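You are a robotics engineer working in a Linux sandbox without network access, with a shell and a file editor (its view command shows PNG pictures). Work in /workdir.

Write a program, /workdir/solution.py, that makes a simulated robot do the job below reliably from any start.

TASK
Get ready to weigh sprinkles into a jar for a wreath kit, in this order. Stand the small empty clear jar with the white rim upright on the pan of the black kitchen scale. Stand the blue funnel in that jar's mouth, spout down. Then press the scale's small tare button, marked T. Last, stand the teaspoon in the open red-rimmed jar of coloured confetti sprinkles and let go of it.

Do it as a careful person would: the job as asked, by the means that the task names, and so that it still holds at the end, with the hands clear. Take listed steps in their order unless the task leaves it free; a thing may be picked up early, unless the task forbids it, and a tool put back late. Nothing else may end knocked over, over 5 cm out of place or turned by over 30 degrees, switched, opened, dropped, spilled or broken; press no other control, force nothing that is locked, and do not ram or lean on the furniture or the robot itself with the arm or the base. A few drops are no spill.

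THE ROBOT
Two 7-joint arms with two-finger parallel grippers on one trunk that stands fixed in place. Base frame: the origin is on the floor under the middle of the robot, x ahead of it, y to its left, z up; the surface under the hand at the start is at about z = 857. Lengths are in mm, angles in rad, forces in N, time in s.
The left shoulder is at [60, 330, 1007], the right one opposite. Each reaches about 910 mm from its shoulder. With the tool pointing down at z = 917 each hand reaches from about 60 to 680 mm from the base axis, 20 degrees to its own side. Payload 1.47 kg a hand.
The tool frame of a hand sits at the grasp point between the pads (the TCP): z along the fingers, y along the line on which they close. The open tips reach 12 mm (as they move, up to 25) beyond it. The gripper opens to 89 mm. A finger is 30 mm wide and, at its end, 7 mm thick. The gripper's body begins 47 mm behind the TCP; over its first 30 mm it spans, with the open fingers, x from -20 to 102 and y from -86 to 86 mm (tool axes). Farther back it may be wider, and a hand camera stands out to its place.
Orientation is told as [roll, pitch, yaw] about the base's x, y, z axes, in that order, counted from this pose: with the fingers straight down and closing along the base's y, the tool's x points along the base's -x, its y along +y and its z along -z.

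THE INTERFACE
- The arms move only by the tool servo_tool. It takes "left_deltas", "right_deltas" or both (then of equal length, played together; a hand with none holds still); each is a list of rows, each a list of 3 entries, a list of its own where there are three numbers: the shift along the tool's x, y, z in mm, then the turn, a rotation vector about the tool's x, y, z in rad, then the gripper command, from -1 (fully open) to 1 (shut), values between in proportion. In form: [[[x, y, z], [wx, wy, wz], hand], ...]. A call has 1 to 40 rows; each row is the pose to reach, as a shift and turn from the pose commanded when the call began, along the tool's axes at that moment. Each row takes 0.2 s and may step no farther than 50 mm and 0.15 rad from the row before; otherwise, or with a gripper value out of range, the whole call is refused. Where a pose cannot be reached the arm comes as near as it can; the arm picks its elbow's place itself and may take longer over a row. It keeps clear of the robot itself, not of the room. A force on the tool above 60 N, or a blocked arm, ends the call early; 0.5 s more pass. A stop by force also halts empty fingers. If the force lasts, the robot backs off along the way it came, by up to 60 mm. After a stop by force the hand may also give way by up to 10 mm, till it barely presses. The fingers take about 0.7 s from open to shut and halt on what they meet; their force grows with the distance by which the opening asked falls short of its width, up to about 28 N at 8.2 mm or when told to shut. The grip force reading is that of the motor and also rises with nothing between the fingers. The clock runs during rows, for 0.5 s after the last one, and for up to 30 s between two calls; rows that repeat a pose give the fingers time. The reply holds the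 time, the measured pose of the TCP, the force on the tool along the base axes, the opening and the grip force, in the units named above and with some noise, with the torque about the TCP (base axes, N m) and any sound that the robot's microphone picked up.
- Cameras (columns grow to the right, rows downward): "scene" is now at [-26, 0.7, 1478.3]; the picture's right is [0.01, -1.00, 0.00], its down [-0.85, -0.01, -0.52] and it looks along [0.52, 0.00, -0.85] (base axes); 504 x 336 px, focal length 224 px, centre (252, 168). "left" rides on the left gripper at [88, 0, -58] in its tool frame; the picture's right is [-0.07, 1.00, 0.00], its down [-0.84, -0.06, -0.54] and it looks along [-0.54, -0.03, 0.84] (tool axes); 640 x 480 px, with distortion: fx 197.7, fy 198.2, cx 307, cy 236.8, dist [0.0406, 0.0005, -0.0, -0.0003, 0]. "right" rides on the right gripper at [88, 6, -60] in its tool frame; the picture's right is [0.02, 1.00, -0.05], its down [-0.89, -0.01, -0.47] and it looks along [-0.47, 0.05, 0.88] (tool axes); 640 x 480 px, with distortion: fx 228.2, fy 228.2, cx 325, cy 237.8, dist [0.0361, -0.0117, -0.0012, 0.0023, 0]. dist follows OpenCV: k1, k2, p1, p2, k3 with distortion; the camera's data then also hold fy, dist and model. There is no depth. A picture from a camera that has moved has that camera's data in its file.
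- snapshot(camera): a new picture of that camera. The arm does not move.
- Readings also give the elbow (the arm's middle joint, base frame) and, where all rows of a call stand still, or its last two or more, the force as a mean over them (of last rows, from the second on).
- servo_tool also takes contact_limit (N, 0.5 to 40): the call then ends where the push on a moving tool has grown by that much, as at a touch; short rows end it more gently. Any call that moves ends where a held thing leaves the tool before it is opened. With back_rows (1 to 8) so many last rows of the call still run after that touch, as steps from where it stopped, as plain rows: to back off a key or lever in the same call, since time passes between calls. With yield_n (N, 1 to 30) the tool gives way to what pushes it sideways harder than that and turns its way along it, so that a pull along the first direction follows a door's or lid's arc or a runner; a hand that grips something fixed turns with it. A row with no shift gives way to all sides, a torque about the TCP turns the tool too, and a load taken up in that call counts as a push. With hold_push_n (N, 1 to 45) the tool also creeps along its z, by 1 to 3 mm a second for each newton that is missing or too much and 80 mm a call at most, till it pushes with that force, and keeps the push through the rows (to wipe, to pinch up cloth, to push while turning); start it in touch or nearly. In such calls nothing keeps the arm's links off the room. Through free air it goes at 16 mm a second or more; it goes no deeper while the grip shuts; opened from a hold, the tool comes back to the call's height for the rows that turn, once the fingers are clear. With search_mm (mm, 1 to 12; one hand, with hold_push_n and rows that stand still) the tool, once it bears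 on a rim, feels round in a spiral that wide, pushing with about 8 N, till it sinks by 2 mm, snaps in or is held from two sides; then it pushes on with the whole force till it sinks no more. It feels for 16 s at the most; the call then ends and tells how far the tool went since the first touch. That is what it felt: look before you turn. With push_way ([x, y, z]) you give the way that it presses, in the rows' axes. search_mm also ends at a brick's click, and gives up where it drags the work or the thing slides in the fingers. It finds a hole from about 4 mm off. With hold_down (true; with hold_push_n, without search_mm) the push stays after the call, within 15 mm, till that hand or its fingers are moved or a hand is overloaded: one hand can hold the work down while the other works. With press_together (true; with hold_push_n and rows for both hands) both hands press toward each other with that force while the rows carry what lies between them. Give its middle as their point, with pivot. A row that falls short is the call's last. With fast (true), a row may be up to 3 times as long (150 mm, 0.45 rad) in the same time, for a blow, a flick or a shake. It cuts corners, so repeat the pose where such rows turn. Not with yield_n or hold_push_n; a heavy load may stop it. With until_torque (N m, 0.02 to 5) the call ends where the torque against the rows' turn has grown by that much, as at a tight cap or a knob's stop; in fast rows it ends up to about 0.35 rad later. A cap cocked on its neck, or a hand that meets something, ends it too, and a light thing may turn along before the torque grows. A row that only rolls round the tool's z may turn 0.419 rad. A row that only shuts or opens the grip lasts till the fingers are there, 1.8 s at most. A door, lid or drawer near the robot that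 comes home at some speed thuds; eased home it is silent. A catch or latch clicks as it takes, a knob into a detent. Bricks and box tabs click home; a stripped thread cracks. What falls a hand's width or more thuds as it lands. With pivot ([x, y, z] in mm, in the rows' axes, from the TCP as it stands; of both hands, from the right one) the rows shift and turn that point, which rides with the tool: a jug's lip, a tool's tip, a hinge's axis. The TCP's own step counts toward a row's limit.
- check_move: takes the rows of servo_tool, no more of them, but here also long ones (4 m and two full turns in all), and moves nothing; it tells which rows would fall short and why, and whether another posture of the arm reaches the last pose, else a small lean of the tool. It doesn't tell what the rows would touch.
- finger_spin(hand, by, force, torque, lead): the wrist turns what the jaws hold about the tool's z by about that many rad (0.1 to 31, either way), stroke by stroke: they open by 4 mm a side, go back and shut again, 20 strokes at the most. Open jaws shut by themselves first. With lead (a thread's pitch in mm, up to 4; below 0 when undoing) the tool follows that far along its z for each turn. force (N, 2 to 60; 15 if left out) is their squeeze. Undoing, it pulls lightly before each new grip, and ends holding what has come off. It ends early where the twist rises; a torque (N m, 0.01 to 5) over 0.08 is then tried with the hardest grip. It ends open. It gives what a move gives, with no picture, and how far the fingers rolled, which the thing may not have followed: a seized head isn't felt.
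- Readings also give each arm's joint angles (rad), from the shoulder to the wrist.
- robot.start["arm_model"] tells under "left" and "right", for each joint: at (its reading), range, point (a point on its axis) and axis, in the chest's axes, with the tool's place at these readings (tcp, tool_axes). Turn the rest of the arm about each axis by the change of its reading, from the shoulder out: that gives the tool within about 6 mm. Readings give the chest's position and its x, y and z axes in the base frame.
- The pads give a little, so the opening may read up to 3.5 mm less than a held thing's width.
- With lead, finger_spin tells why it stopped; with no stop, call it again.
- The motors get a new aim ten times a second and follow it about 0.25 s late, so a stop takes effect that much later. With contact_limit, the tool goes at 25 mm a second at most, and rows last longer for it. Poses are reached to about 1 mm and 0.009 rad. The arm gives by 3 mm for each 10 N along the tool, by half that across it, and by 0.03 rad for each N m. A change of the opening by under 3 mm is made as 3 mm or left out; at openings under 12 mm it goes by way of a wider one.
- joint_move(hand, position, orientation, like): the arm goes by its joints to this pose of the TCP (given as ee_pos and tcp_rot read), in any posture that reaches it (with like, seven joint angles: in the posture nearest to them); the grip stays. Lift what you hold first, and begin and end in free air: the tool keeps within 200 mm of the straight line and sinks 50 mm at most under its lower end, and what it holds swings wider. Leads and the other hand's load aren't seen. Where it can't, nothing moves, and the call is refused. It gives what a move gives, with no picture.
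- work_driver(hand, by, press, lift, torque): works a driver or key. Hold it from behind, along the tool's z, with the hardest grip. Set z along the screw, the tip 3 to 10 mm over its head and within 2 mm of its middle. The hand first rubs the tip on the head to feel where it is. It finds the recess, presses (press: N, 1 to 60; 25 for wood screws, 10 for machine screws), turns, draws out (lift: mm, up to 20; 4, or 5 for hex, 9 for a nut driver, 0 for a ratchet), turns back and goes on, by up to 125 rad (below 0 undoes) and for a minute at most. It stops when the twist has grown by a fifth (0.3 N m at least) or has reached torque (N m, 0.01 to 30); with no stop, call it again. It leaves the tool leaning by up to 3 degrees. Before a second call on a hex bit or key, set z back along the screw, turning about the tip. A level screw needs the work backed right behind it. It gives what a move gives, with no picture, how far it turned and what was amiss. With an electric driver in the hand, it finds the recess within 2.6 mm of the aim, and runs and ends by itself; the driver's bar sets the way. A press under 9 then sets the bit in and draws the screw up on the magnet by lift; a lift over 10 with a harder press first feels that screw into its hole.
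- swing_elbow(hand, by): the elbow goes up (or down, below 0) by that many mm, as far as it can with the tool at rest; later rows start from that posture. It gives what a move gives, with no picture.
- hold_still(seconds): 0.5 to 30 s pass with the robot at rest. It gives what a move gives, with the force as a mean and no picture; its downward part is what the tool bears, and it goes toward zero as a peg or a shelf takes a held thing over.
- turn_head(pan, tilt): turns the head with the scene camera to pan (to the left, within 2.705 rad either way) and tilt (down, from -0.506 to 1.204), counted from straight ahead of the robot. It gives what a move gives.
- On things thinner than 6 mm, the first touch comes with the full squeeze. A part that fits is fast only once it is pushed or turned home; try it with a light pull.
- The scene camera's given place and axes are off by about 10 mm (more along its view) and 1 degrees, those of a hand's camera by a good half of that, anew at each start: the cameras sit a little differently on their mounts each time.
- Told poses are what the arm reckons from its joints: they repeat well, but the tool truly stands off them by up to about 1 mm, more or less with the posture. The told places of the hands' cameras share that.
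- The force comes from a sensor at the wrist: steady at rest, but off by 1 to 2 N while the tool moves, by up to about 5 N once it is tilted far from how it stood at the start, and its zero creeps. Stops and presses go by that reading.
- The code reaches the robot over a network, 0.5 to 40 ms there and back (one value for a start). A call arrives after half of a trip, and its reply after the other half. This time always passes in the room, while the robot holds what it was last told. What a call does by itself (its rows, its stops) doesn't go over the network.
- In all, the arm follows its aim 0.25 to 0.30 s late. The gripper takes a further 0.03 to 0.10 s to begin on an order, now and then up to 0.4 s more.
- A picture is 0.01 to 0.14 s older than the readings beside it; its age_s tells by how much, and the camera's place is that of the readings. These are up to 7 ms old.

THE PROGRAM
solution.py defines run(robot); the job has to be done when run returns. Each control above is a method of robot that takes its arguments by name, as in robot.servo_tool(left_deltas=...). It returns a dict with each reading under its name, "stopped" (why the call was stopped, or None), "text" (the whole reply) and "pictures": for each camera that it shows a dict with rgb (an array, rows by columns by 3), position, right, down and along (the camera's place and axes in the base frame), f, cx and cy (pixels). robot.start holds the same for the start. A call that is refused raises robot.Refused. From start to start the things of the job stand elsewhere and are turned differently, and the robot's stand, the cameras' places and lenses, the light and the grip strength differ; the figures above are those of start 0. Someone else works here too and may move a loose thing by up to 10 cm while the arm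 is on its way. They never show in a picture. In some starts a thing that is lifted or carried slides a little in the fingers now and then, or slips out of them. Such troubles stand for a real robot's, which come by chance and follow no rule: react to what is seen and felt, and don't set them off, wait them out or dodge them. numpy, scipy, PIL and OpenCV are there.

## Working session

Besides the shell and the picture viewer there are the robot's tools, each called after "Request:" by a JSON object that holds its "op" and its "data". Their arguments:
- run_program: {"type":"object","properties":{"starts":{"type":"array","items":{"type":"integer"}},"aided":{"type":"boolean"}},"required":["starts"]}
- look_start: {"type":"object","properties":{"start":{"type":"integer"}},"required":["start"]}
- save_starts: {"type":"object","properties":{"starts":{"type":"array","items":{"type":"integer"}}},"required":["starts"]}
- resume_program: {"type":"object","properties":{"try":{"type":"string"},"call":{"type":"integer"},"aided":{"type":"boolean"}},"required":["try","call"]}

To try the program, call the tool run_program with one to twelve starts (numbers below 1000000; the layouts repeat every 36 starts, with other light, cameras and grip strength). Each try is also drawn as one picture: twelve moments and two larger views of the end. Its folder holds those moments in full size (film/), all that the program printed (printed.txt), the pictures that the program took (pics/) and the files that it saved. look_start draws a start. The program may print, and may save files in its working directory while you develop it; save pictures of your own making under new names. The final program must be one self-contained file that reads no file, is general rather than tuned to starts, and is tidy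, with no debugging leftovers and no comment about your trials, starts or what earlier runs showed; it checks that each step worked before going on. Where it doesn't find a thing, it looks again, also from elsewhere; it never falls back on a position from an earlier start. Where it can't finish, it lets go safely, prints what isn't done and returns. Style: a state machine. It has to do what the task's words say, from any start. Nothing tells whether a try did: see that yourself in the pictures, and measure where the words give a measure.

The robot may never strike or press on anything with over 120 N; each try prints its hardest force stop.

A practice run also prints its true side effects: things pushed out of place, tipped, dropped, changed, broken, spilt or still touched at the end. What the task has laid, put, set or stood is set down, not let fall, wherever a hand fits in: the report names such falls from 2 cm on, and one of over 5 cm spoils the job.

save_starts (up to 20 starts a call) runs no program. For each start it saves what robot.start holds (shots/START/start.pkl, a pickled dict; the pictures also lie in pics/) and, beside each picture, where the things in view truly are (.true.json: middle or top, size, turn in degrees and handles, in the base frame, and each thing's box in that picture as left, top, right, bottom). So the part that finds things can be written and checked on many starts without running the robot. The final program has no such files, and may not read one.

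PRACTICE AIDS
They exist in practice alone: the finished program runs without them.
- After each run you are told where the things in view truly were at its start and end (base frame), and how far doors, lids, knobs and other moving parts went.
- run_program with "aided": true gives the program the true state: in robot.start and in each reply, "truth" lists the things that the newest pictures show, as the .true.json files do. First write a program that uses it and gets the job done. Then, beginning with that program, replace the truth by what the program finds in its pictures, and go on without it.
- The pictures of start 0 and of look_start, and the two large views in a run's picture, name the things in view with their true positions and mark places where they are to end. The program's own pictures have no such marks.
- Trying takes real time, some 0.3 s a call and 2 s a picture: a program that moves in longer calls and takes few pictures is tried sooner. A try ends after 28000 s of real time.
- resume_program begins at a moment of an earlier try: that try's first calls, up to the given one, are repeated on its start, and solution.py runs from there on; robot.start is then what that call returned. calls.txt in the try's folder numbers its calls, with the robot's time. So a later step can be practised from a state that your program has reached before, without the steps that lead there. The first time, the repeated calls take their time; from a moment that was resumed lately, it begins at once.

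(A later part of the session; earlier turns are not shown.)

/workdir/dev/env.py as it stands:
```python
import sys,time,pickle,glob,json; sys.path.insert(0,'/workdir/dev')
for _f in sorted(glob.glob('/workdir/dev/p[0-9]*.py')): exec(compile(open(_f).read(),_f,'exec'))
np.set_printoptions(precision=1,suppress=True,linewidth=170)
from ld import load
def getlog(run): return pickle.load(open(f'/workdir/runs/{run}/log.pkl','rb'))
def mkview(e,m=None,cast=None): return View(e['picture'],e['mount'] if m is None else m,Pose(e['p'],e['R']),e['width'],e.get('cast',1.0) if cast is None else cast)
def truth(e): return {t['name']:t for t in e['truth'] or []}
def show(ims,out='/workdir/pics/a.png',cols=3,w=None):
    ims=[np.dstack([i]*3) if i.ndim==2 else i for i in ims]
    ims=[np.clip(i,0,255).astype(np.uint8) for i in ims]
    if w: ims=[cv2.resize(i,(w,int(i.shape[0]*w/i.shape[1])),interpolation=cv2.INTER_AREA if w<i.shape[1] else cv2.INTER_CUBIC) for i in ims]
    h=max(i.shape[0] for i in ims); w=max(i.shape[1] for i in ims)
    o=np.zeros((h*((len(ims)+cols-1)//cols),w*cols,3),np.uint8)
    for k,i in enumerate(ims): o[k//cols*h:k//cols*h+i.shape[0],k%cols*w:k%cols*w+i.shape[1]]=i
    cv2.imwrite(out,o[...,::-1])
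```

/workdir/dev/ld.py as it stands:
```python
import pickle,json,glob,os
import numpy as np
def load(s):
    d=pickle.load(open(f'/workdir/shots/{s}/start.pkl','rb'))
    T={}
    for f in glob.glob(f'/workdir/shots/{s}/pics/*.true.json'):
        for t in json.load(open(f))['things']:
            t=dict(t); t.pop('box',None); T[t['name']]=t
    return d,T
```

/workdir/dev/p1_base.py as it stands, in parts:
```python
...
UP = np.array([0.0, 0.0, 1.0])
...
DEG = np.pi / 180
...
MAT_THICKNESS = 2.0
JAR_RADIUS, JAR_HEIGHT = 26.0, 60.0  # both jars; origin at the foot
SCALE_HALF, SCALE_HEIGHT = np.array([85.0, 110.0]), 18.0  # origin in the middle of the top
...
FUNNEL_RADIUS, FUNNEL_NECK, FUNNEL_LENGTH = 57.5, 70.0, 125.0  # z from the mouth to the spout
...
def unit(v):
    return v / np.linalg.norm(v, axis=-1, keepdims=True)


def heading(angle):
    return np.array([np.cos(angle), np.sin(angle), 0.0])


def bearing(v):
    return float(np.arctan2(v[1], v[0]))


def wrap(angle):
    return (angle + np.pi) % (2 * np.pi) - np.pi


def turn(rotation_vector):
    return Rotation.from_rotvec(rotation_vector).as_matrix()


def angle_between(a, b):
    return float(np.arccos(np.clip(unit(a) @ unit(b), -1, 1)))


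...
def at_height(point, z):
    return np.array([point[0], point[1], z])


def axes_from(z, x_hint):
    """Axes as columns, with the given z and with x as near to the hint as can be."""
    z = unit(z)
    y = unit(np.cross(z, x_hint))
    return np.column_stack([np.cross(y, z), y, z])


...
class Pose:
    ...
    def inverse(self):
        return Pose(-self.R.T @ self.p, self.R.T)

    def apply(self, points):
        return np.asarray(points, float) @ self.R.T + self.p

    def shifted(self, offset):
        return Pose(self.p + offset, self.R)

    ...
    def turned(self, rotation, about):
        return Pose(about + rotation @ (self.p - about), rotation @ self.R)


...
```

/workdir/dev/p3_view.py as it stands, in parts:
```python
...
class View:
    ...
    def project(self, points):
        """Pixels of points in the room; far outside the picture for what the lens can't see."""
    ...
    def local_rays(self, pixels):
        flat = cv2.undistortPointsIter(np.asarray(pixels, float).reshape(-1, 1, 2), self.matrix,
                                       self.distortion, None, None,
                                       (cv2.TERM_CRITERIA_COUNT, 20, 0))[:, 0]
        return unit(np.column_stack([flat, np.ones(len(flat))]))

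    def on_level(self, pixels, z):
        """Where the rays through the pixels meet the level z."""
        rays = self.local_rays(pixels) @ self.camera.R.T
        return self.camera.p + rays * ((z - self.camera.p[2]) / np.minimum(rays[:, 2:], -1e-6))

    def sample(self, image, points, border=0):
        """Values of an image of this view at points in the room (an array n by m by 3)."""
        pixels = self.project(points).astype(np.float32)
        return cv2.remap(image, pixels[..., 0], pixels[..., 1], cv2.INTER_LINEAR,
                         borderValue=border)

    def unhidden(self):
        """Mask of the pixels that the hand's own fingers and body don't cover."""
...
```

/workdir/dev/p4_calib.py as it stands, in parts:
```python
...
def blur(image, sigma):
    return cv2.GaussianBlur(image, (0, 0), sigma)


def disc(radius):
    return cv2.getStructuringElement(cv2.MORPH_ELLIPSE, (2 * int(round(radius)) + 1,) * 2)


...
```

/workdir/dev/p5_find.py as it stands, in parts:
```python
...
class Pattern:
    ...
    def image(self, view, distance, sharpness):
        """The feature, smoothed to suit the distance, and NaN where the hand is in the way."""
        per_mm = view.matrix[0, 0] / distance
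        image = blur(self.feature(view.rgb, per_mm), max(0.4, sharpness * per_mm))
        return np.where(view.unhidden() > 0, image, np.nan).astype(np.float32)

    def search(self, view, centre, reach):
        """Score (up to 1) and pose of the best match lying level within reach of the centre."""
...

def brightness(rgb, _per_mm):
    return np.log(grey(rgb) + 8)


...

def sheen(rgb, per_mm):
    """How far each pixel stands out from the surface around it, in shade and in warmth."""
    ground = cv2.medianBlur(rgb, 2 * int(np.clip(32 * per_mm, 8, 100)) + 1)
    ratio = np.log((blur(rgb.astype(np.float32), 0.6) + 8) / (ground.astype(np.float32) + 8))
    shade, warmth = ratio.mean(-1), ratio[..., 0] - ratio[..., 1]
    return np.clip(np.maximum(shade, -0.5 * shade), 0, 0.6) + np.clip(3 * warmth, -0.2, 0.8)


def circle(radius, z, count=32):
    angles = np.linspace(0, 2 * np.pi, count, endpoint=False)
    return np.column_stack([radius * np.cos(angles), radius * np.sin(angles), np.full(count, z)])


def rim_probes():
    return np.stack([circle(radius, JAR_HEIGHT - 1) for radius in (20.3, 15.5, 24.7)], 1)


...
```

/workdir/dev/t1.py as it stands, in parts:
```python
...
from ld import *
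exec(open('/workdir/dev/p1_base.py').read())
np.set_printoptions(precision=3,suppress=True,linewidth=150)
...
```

View /workdir/pics/a.png

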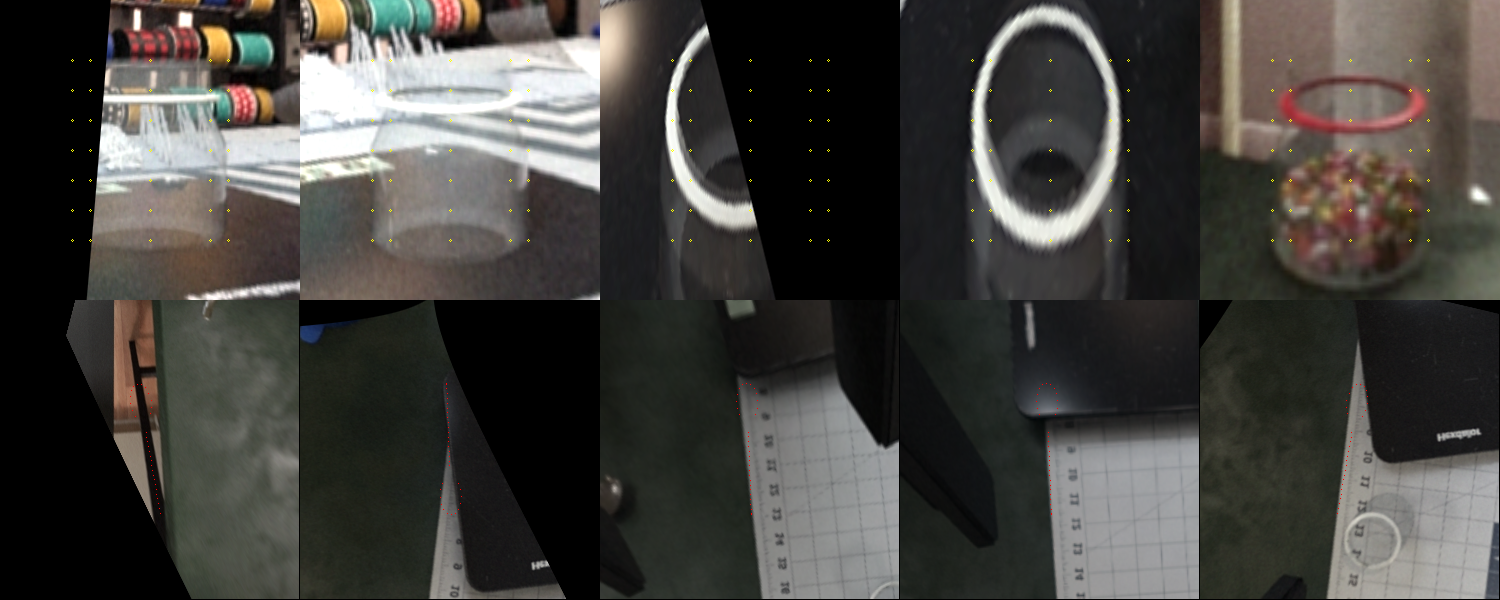

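```bash
cd /workdir
python3 - <<'E'
s=open('/workdir/dev/p5_find.py').read()
a=s.index('def sheen'); b=s.index('def circle')
s=s[:a]+'''def sheen(rgb):
    """Steel mirrors the room, so it is lighter or warmer than the green table."""
    colour = rgb.astype(np.float32) + 8
    return 0.6 * brightness(rgb) + 2.5 * np.log(colour[..., 0] / colour[..., 1])


'''+s[b:]
s=s.replace("(rgb, _per_mm)","(rgb)").replace("self.feature(view.rgb, per_mm)","self.feature(view.rgb)")
s=s.replace("circle(radius, JAR_HEIGHT - 1) for radius in (20.3, 15.5, 24.7)","circle(radius, RIM_HEIGHT) for radius in (22.5, 18.0, 27.0)")
open('/workdir/dev/p5_find.py','w').write(s)
s=open('/workdir/dev/p1_base.py').read()
s=s.replace("JAR_RADIUS, JAR_HEIGHT = 26.0, 60.0 ","JAR_RADIUS, JAR_HEIGHT, RIM_HEIGHT = 26.0, 60.0, 47.5 ")
open('/workdir/dev/p1_base.py','w').write(s)
E
cat > dev/p6_funnel.py <<'E'


# ---------------------------------------------------------------- finding the funnel

FUNNEL_PARTS = [np.vstack([circle(FUNNEL_RADIUS, 0, 48), circle(FUNNEL_RADIUS, 4.5, 48),
                           circle(8.3, FUNNEL_NECK, 12)]),
                np.vstack([circle(8, FUNNEL_NECK, 12), circle(6, FUNNEL_LENGTH, 12)])]
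FUNNEL_MIDDLE = np.array([0.0, 0.0, 45.0])
FUNNEL_TIP = np.array([0.0, 0.0, FUNNEL_LENGTH])


def blue_mask(view):
    colour = blur(view.rgb.astype(np.float32), 0.7) + 4
    blue = (colour[..., 2] > 1.5 * colour[..., 0]) & (colour[..., 2] > 1.3 * colour[..., 1])
    return cv2.morphologyEx(blue.astype(np.uint8), cv2.MORPH_CLOSE, disc(1))


def funnel_silhouette(view, pose):
    mask = np.zeros(view.rgb.shape[:2], np.uint8)
    for part in FUNNEL_PARTS:
        pixels = np.rint(view.project(pose.apply(part))).astype(np.int32)
        cv2.fillConvexPoly(mask, cv2.convexHull(pixels), 1)
    return mask


class Outline:
    """A blue patch of a view, with the rays along its free edge."""

    def __init__(self, view, patch):
        self.view = view
        self.free = view.unhidden() > 0
        contours, _ = cv2.findContours(patch.astype(np.uint8), cv2.RETR_EXTERNAL,
                                       cv2.CHAIN_APPROX_NONE)
        self.patch = cv2.drawContours(np.zeros(patch.shape, np.uint8), contours, -1, 1, -1) > 0
        edge = np.concatenate([np.zeros((0, 1, 2), int), *contours])[:, 0]
        edge = edge[ndimage.binary_erosion(self.free)[edge[:, 1], edge[:, 0]]]
        self.rays = view.local_rays(edge[::len(edge) // 200 + 1]) if len(edge) > 40 else None

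    @classmethod
    def around(cls, view, pose):
        """The blue that overlaps a funnel at that pose."""
        labels, _ = ndimage.label(blue_mask(view))
        overlaps = np.bincount(labels[funnel_silhouette(view, pose) > 0], minlength=1)
        return cls(view, np.isin(labels, np.flatnonzero(overlaps[1:] > 25) + 1))

    def gaps(self, pose):
        """How far, in mm, each ray passes outside a funnel at that pose."""
        gaps = []
        for part in FUNNEL_PARTS:
            local = (self.view.camera.inverse() @ pose).apply(part)
            flat = local[:, :2] / np.maximum(local[:, 2:], 1)
            hull = local[cv2.convexHull(flat.astype(np.float32), returnPoints=False)[:, 0]]
            normals = unit(np.cross(np.roll(hull, -1, 0), hull))
            gaps.append((self.rays @ normals.T).max(1) * np.linalg.norm(local.mean(0)))
        return np.min(gaps, 0) + 0.3

    def overlap(self, pose):
        model = (funnel_silhouette(self.view, pose) > 0) & self.free
        patch = self.patch & self.free
        return (model & patch).sum() / max(1, (model | patch).sum())


def fit_funnel(outlines, guess, play=(8.0, 0.15)):
    """Agreement (up to 1) and pose of the funnel that fits the outlines best near a guess."""
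    outlines = [outline for outline in outlines if outline.rays is not None]
    if not outlines:
        return 0.0, guess
    middle = guess.apply(FUNNEL_MIDDLE)
    spread = np.concatenate([np.broadcast_to(play[0], 3), [play[1]] * 2])

    def moved(change):
        change = change * spread
        return guess.turned(turn(guess.R[:, :2] @ change[3:]), middle).shifted(change[:3])

    def gaps(change):
        return np.concatenate([outline.gaps(moved(change)) for outline in outlines])

    def misfit(change, tolerance):
        gap = gaps(change) / tolerance
        return np.concatenate([tolerance * np.sign(gap) * np.sqrt(np.log1p(gap ** 2)), 2 * change])

    change = np.zeros(5)
    for tolerance in (8.0, 2.5, 1.0):
        change = optimize.least_squares(misfit, change, args=(tolerance,), max_nfev=25,
                                        ftol=1e-4).x
    overlap = np.mean([outline.overlap(moved(change)) for outline in outlines])
    return float(overlap + np.mean(np.abs(gaps(change)) < 2.5)) / 2, moved(change)


def with_tab(outline, pose):
    """The pose turned about the funnel's axis so that its x points to the tab."""
    view = outline.view
    track = pose.apply(circle(FUNNEL_RADIUS + 12, 1, 72))[None]
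    body = cv2.dilate(funnel_silhouette(view, pose), disc(2))
    shown = view.sample((outline.free & (body == 0)).astype(np.uint8), track)[0]
    blue = view.sample(blue_mask(view), track)[0]
    evidence = np.where(shown, 2.0 * blue - 1, 0) + 0.05 * circle(1, 0, 72)[:, 0]
    best = np.argmax(ndimage.gaussian_filter1d(evidence, 1.0, mode="wrap"))
    return Pose(pose.p, pose.R @ turn(best * 5 * DEG * UP))


def find_funnel(view, table, allowed):
    """Pose of a funnel that stands or lies on the table at an allowed place, or None."""
    labels, count = ndimage.label(blue_mask(view))
    areas = np.bincount(labels.ravel())
    for label in sorted(range(1, count + 1), key=lambda k: -areas[k])[:4]:
        outline = Outline(view, labels == label)
        pixel = np.argwhere(outline.patch).mean(0)[::-1]
        spot = at_height(view.on_level(pixel, table + 25)[0], table)
        if areas[label] < 400 or outline.rays is None or not allowed(spot):
            continue
        agreement, pose = fit_funnel([outline], Pose(spot, np.eye(3)), ((30, 30, 0.5), 0.002))
        if agreement < 0.85:
            spot = view.on_level(pixel, table + 45)[0]
            for azimuth in np.arange(0, 360, 45) * DEG:
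                axis = np.cos(22 * DEG) * heading(azimuth) - np.sin(22 * DEG) * UP
                lying = Pose(at_height(spot - 28 * axis, table + 55), axes_from(axis, -UP))
                other = fit_funnel([outline], lying, ((30, 30, 5), 0.4))
                if other[0] > agreement + 0.02:
                    agreement, pose = other
        if agreement > 0.7:
            return with_tab(outline, pose)
    return None
E
python3 dev/t6.py | cut -c1-170 | grep -v kitchen
cat > dev/t8.py <<'E'
exec(open('/workdir/dev/env.py').read())
cal=pickle.load(open('/workdir/dev/cal003.pkl','rb'))
def ctr(p): return p.apply([10,0,62.5])
for s in range(6):
    log=getlog(f'003_start{s}'); d,T=load(s); out=[]
    for i in (8,12,13):
        m,lv,c=cal[s,'right']; t0=time.time(); p=find_funnel(mkview(log[i],m,c),lv-2,lambda p:p[0]<700)
        out.append('none' if p is None else f"{ctr(p)-T['funnel']['centre']} tab{wrap(bearing(p.R[:,0])-T['funnel']['yaw']*DEG)/DEG:.0f} tilt{angle_between(p.R[:,2],UP)/DEG:.0f} {time.time()-t0:.1f}s")
    print(s,' | '.join(out))
log=getlog('004_start0'); CONE=36*DEG
def rim_grip(angle,side):
    r=heading(angle); z=np.cos(CONE)*UP-np.sin(CONE)*r
    return Pose(56.0*r+4*UP+2*z,axes_from(z,side*np.cross(UP,r)))
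ims=[]
for i in (12,15,16,17,19):
    e=log[i]; m,lv,c=cal[0,e['side']]; v=mkview(e,m,c); k=13 if i<16 else i; g=Pose(log[k]['p'],log[k]['R'])@rim_grip(-70*DEG,1).inverse()
    o=Outline.around(v,g); a,p=fit_funnel([o],g); t=truth(e)['funnel']
    print(e['tag'],round(a,2),ctr(g)-t['centre'],ctr(p)-t['centre'],round(angle_between(p.R[:,2],UP)/DEG,1),t['tilt'])
e=log[20]; m,lv,c=cal[0,'left']; p=find_funnel(mkview(e,m,c),lv-2,lambda p:p[0]<800); print(ctr(p),angle_between(p.R[:,2],UP)/DEG,truth(e)['funnel'])
E
python3 dev/t8.py
```

```text
0 level [0.8, 0.5] [[0.99, 0.96, 1.05], [0.94, 1.03, 1.03]]
    empty ki 1.00/1.00 e1.7 | 1.00/1.00 e1.9 | 1.00/1.00 e2.1 | 1.00/1.00 e2.6 | 0.99/0.98 e2.0 | 1.00/1.00 e0.4 t0.1
    confetti 0.09/0.12 e506.4 | 0.12/0.10 e507.9 | 0.08/0.09 e411.9 t0.0
    teaspoon 1.00/1.00 e3.1 a1 | 0.57/0.56 e1.0 a-0 | 1.00/1.00 e3.2 a-0 | 0.67/0.93 e2.3 a-1 | 0.98/1.00 e4.4 a0 | 0.99/1.00 e2.8 a-2 t0.3
1 level [0.3, -0.3] [[1.03, 1.01, 0.96], [0.87, 1.02, 1.11]]
    empty ki 0.99/0.99 e0.3 | 0.27/0.31 e395.3 | 1.00/1.00 e0.6 | 0.86/0.85 e1.6 | 0.81/0.78 e0.1 | 0.95/0.95 e325.9 t0.1
    confetti 0.05/0.06 e61.5 | 1.00/1.00 e0.6 | 0.80/0.82 e1.3 t0.0
    teaspoon 0.65/1.00 e3.5 a-1 | 0.56/0.49 e612.0 a-144 | 0.98/0.98 e0.8 a-0 | 0.90/0.99 e0.6 a2 | 1.00/1.00 e2.4 a2 | 0.61/0.59 e3.7 a-3 t0.3
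2 level [0.0, 0.5] [[0.97, 1.0, 1.03], [0.95, 0.98, 1.06]]
    empty ki 0.87/0.85 e0.4 | 1.00/1.00 e0.6 | 0.91/0.92 e0.9 | 0.83/0.83 e0.8 | 0.92/0.99 e0.9 | 0.97/0.98 e1.3 t0.1
    confetti 0.62/0.66 e1.8 | 0.98/1.00 e2.4 | 1.00/1.00 e1.3 t0.0
    teaspoon 0.94/1.00 e2.6 a1 | 0.50/0.44 e229.7 a40 | 1.00/1.00 e2.3 a-0 | 0.91/1.00 e1.3 a0 | 1.00/1.00 e2.2 a2 | 0.65/0.71 e59.3 a164 t0.3
3 level [-0.7, 0.6] [[1.08, 0.96, 0.97], [0.99, 1.03, 0.97]]
    empty ki 1.00/1.00 e0.3 | 0.42/0.42 e0.4 | 0.69/0.72 e0.4 | 0.97/0.94 e0.4 | 1.00/1.00 e0.7 | 0.29/0.10 e155.4 t0.1
    confetti 0.04/0.05 e413.3 | 0.15/0.13 e42.3 | 0.59/0.50 e3.6 t0.0
    teaspoon 0.48/0.46 e484.6 a131 | 0.90/1.00 e0.8 a1 | 1.00/1.00 e2.1 a1 | 0.91/1.00 e1.0 a2 | 1.00/1.00 e2.1 a1 | 0.64/0.49 e19.6 a-168 t0.3
4 level [1.2, 0.5] [[0.96, 0.97, 1.07], [0.96, 0.99, 1.05]]
    empty ki 0.88/0.97 e1.3 | 0.89/0.86 e1.0 | 0.91/0.93 e1.4 | 0.99/0.98 e1.1 | 0.55/0.53 e0.6 | 0.95/1.00 e0.9 t0.1
    confetti 0.03/0.04 e590.7 | 0.03/0.03 e375.6 | 0.05/0.08 e373.5 t0.0
    teaspoon 0.71/0.76 e316.8 a-5 | 0.59/0.61 e298.6 a-6 | 0.98/1.00 e2.0 a-0 | 0.81/0.92 e1.3 a0 | 1.00/1.00 e0.6 a1 | 0.60/0.58 e301.6 a-4 t0.3
5 level [0.5, -3.5] [[1.07, 0.97, 0.96], [0.95, 1.0, 1.05]]
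    empty ki 1.00/1.00 e1.0 | 1.00/1.00 e2.2 | 1.00/1.00 e1.3 | 0.59/0.59 e0.8 | 0.80/0.88 e0.4 | 0.88/0.84 e0.7 t0.1
    confetti 0.93/0.94 e5.0 | 0.12/0.11 e64.7 | 0.92/0.95 e2.4 t0.0
    teaspoon 0.44/0.49 e447.1 a-68 | 0.45/0.46 e483.1 a-153 | 0.84/0.93 e3.4 a1 | 0.71/0.93 e2.3 a1 | 1.00/1.00 e1.8 a3 | 0.49/0.54 e587.9 a89 t0.3
0 [17.5 -2.9  0.1] tab-170 tilt0 0.0s | [-1.8 -0.6  0.1] tab0 tilt0 0.0s | [-0.2 -0.1  0.2] tab-5 tilt0 0.0s
1 none | [-1.5 -1.  -0.5] tab-0 tilt0 0.0s | [ 3.   0.1 -0.4] tab25 tilt0 0.0s
2 none | [-0.3 -0.8  0. ] tab-4 tilt0 0.0s | [ 0.5  0.1 -0. ] tab-4 tilt0 0.0s
3 [-0.7 -0.2  1.3] tab4 tilt0 0.0s | [-0.3 -0.4  1.4] tab4 tilt0 0.0s | [ 4.5 -0.3  1.3] tab29 tilt0 0.0s
4 [ 0.2  0.7 -0.1] tab-4 tilt0 0.0s | [ -6.7 -12.8   0. ] tab91 tilt0 0.0s | [-0.1 -0.9  0.1] tab-4 tilt0 0.0s
5 none | [-2.6 -2.4 -2.9] tab0 tilt0 0.0s | [ 0.2 -3.4 -2.7] tab-0 tilt0 0.0s
rim_pre 0.23 [ 18.7 -11.4  12.4] [28.4 23.3 18.5] 159.3 98
rim_seen 0.19 [ 18.7 -16.4  16.4] [ 16.7 -61.1  39. ] 141.9 103
rim_held 0.25 [ 18.8 -16.6  16.4] [49.9 29.1 46.9] 139.1 103
fun_over 0.52 [-29.4  -5.  -12.6] [-135.1    5.2   78.3] 49.2 175
fun_open 0.11 [-19.6   3.7 -12.6] [-88.1 -17.7  47.7] 102.3 162
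[ 720.8 -185.6  887.5] 106.12740860311557 {'name': 'funnel', 'centre': [726.0, -175.0, 892.0], 'size': [135.0, 115.0, 125.0], 'yaw': 46.0, 'tilt': 104, 'foot_top_z': [792.0, 993.0]}
```

```bash
cd /workdir; sed -i 's/rim_grip(-70\*DEG,1)/rim_grip(-70*DEG,-1)/' dev/t8.py; python3 dev/t8.py | tail -6 | cut -c1-100; python3 - <<'E'
exec(open('/workdir/dev/env.py').read())
cal=pickle.load(open('/workdir/dev/cal003.pkl','rb'))
log=getlog('003_start1'); e=log[9]; m,lv,c=cal[1,'right']; v=mkview(e,m,c)
sc,p=WHITE_RIM.search(v,at_height(v.camera.p,lv),300); print(sc,p.p,[truth(e).get('empty kit jar',{}).get('centre') for e in log])
E
```

```text
rim_pre 0.89 [-0.1 -0.1  0.7] [-4.  -2.  -1.2] 97.5 98
rim_seen 0.6 [-0.1 -5.1  4.7] [ 5.4  8.1 -5.1] 108.6 103
rim_held 0.98 [ 0.  -5.3  4.6] [-2.8 -2.5 -0.6] 103.6 103
fun_over 0.91 [-7.1  0.9 -3.3] [-0.5 -1.5 -1. ] 174.9 175
fun_open 0.99 [ 2.7  9.6 -3.2] [-2.4  0.9 -2. ] 161.2 162
[ 720.8 -185.6  887.5] 106.12740860311557 {'name': 'funnel', 'centre': [726.0, -175.0, 892.0], 'size
0.953125 [406.3 182.5 864.7] [[702.0, 231.0, 895.0], [702.0, 231.0, 895.0], [702.0, 231.0, 895.0], [702.0, 231.0, 895.0], [702.0, 231.0, 895.0], [706.0, 312.0, 895.0], [706.0, 312.0, 895.0], [706.0, 312.0, 895.0], [706.0, 312.0, 895.0], [706.0, 312.0, 895.0], [706.0, 312.0, 895.0], [706.0, 312.0, 895.0], [706.0, 312.0, 895.0], [706.0, 312.0, 895.0], [706.0, 312.0, 895.0]]
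```

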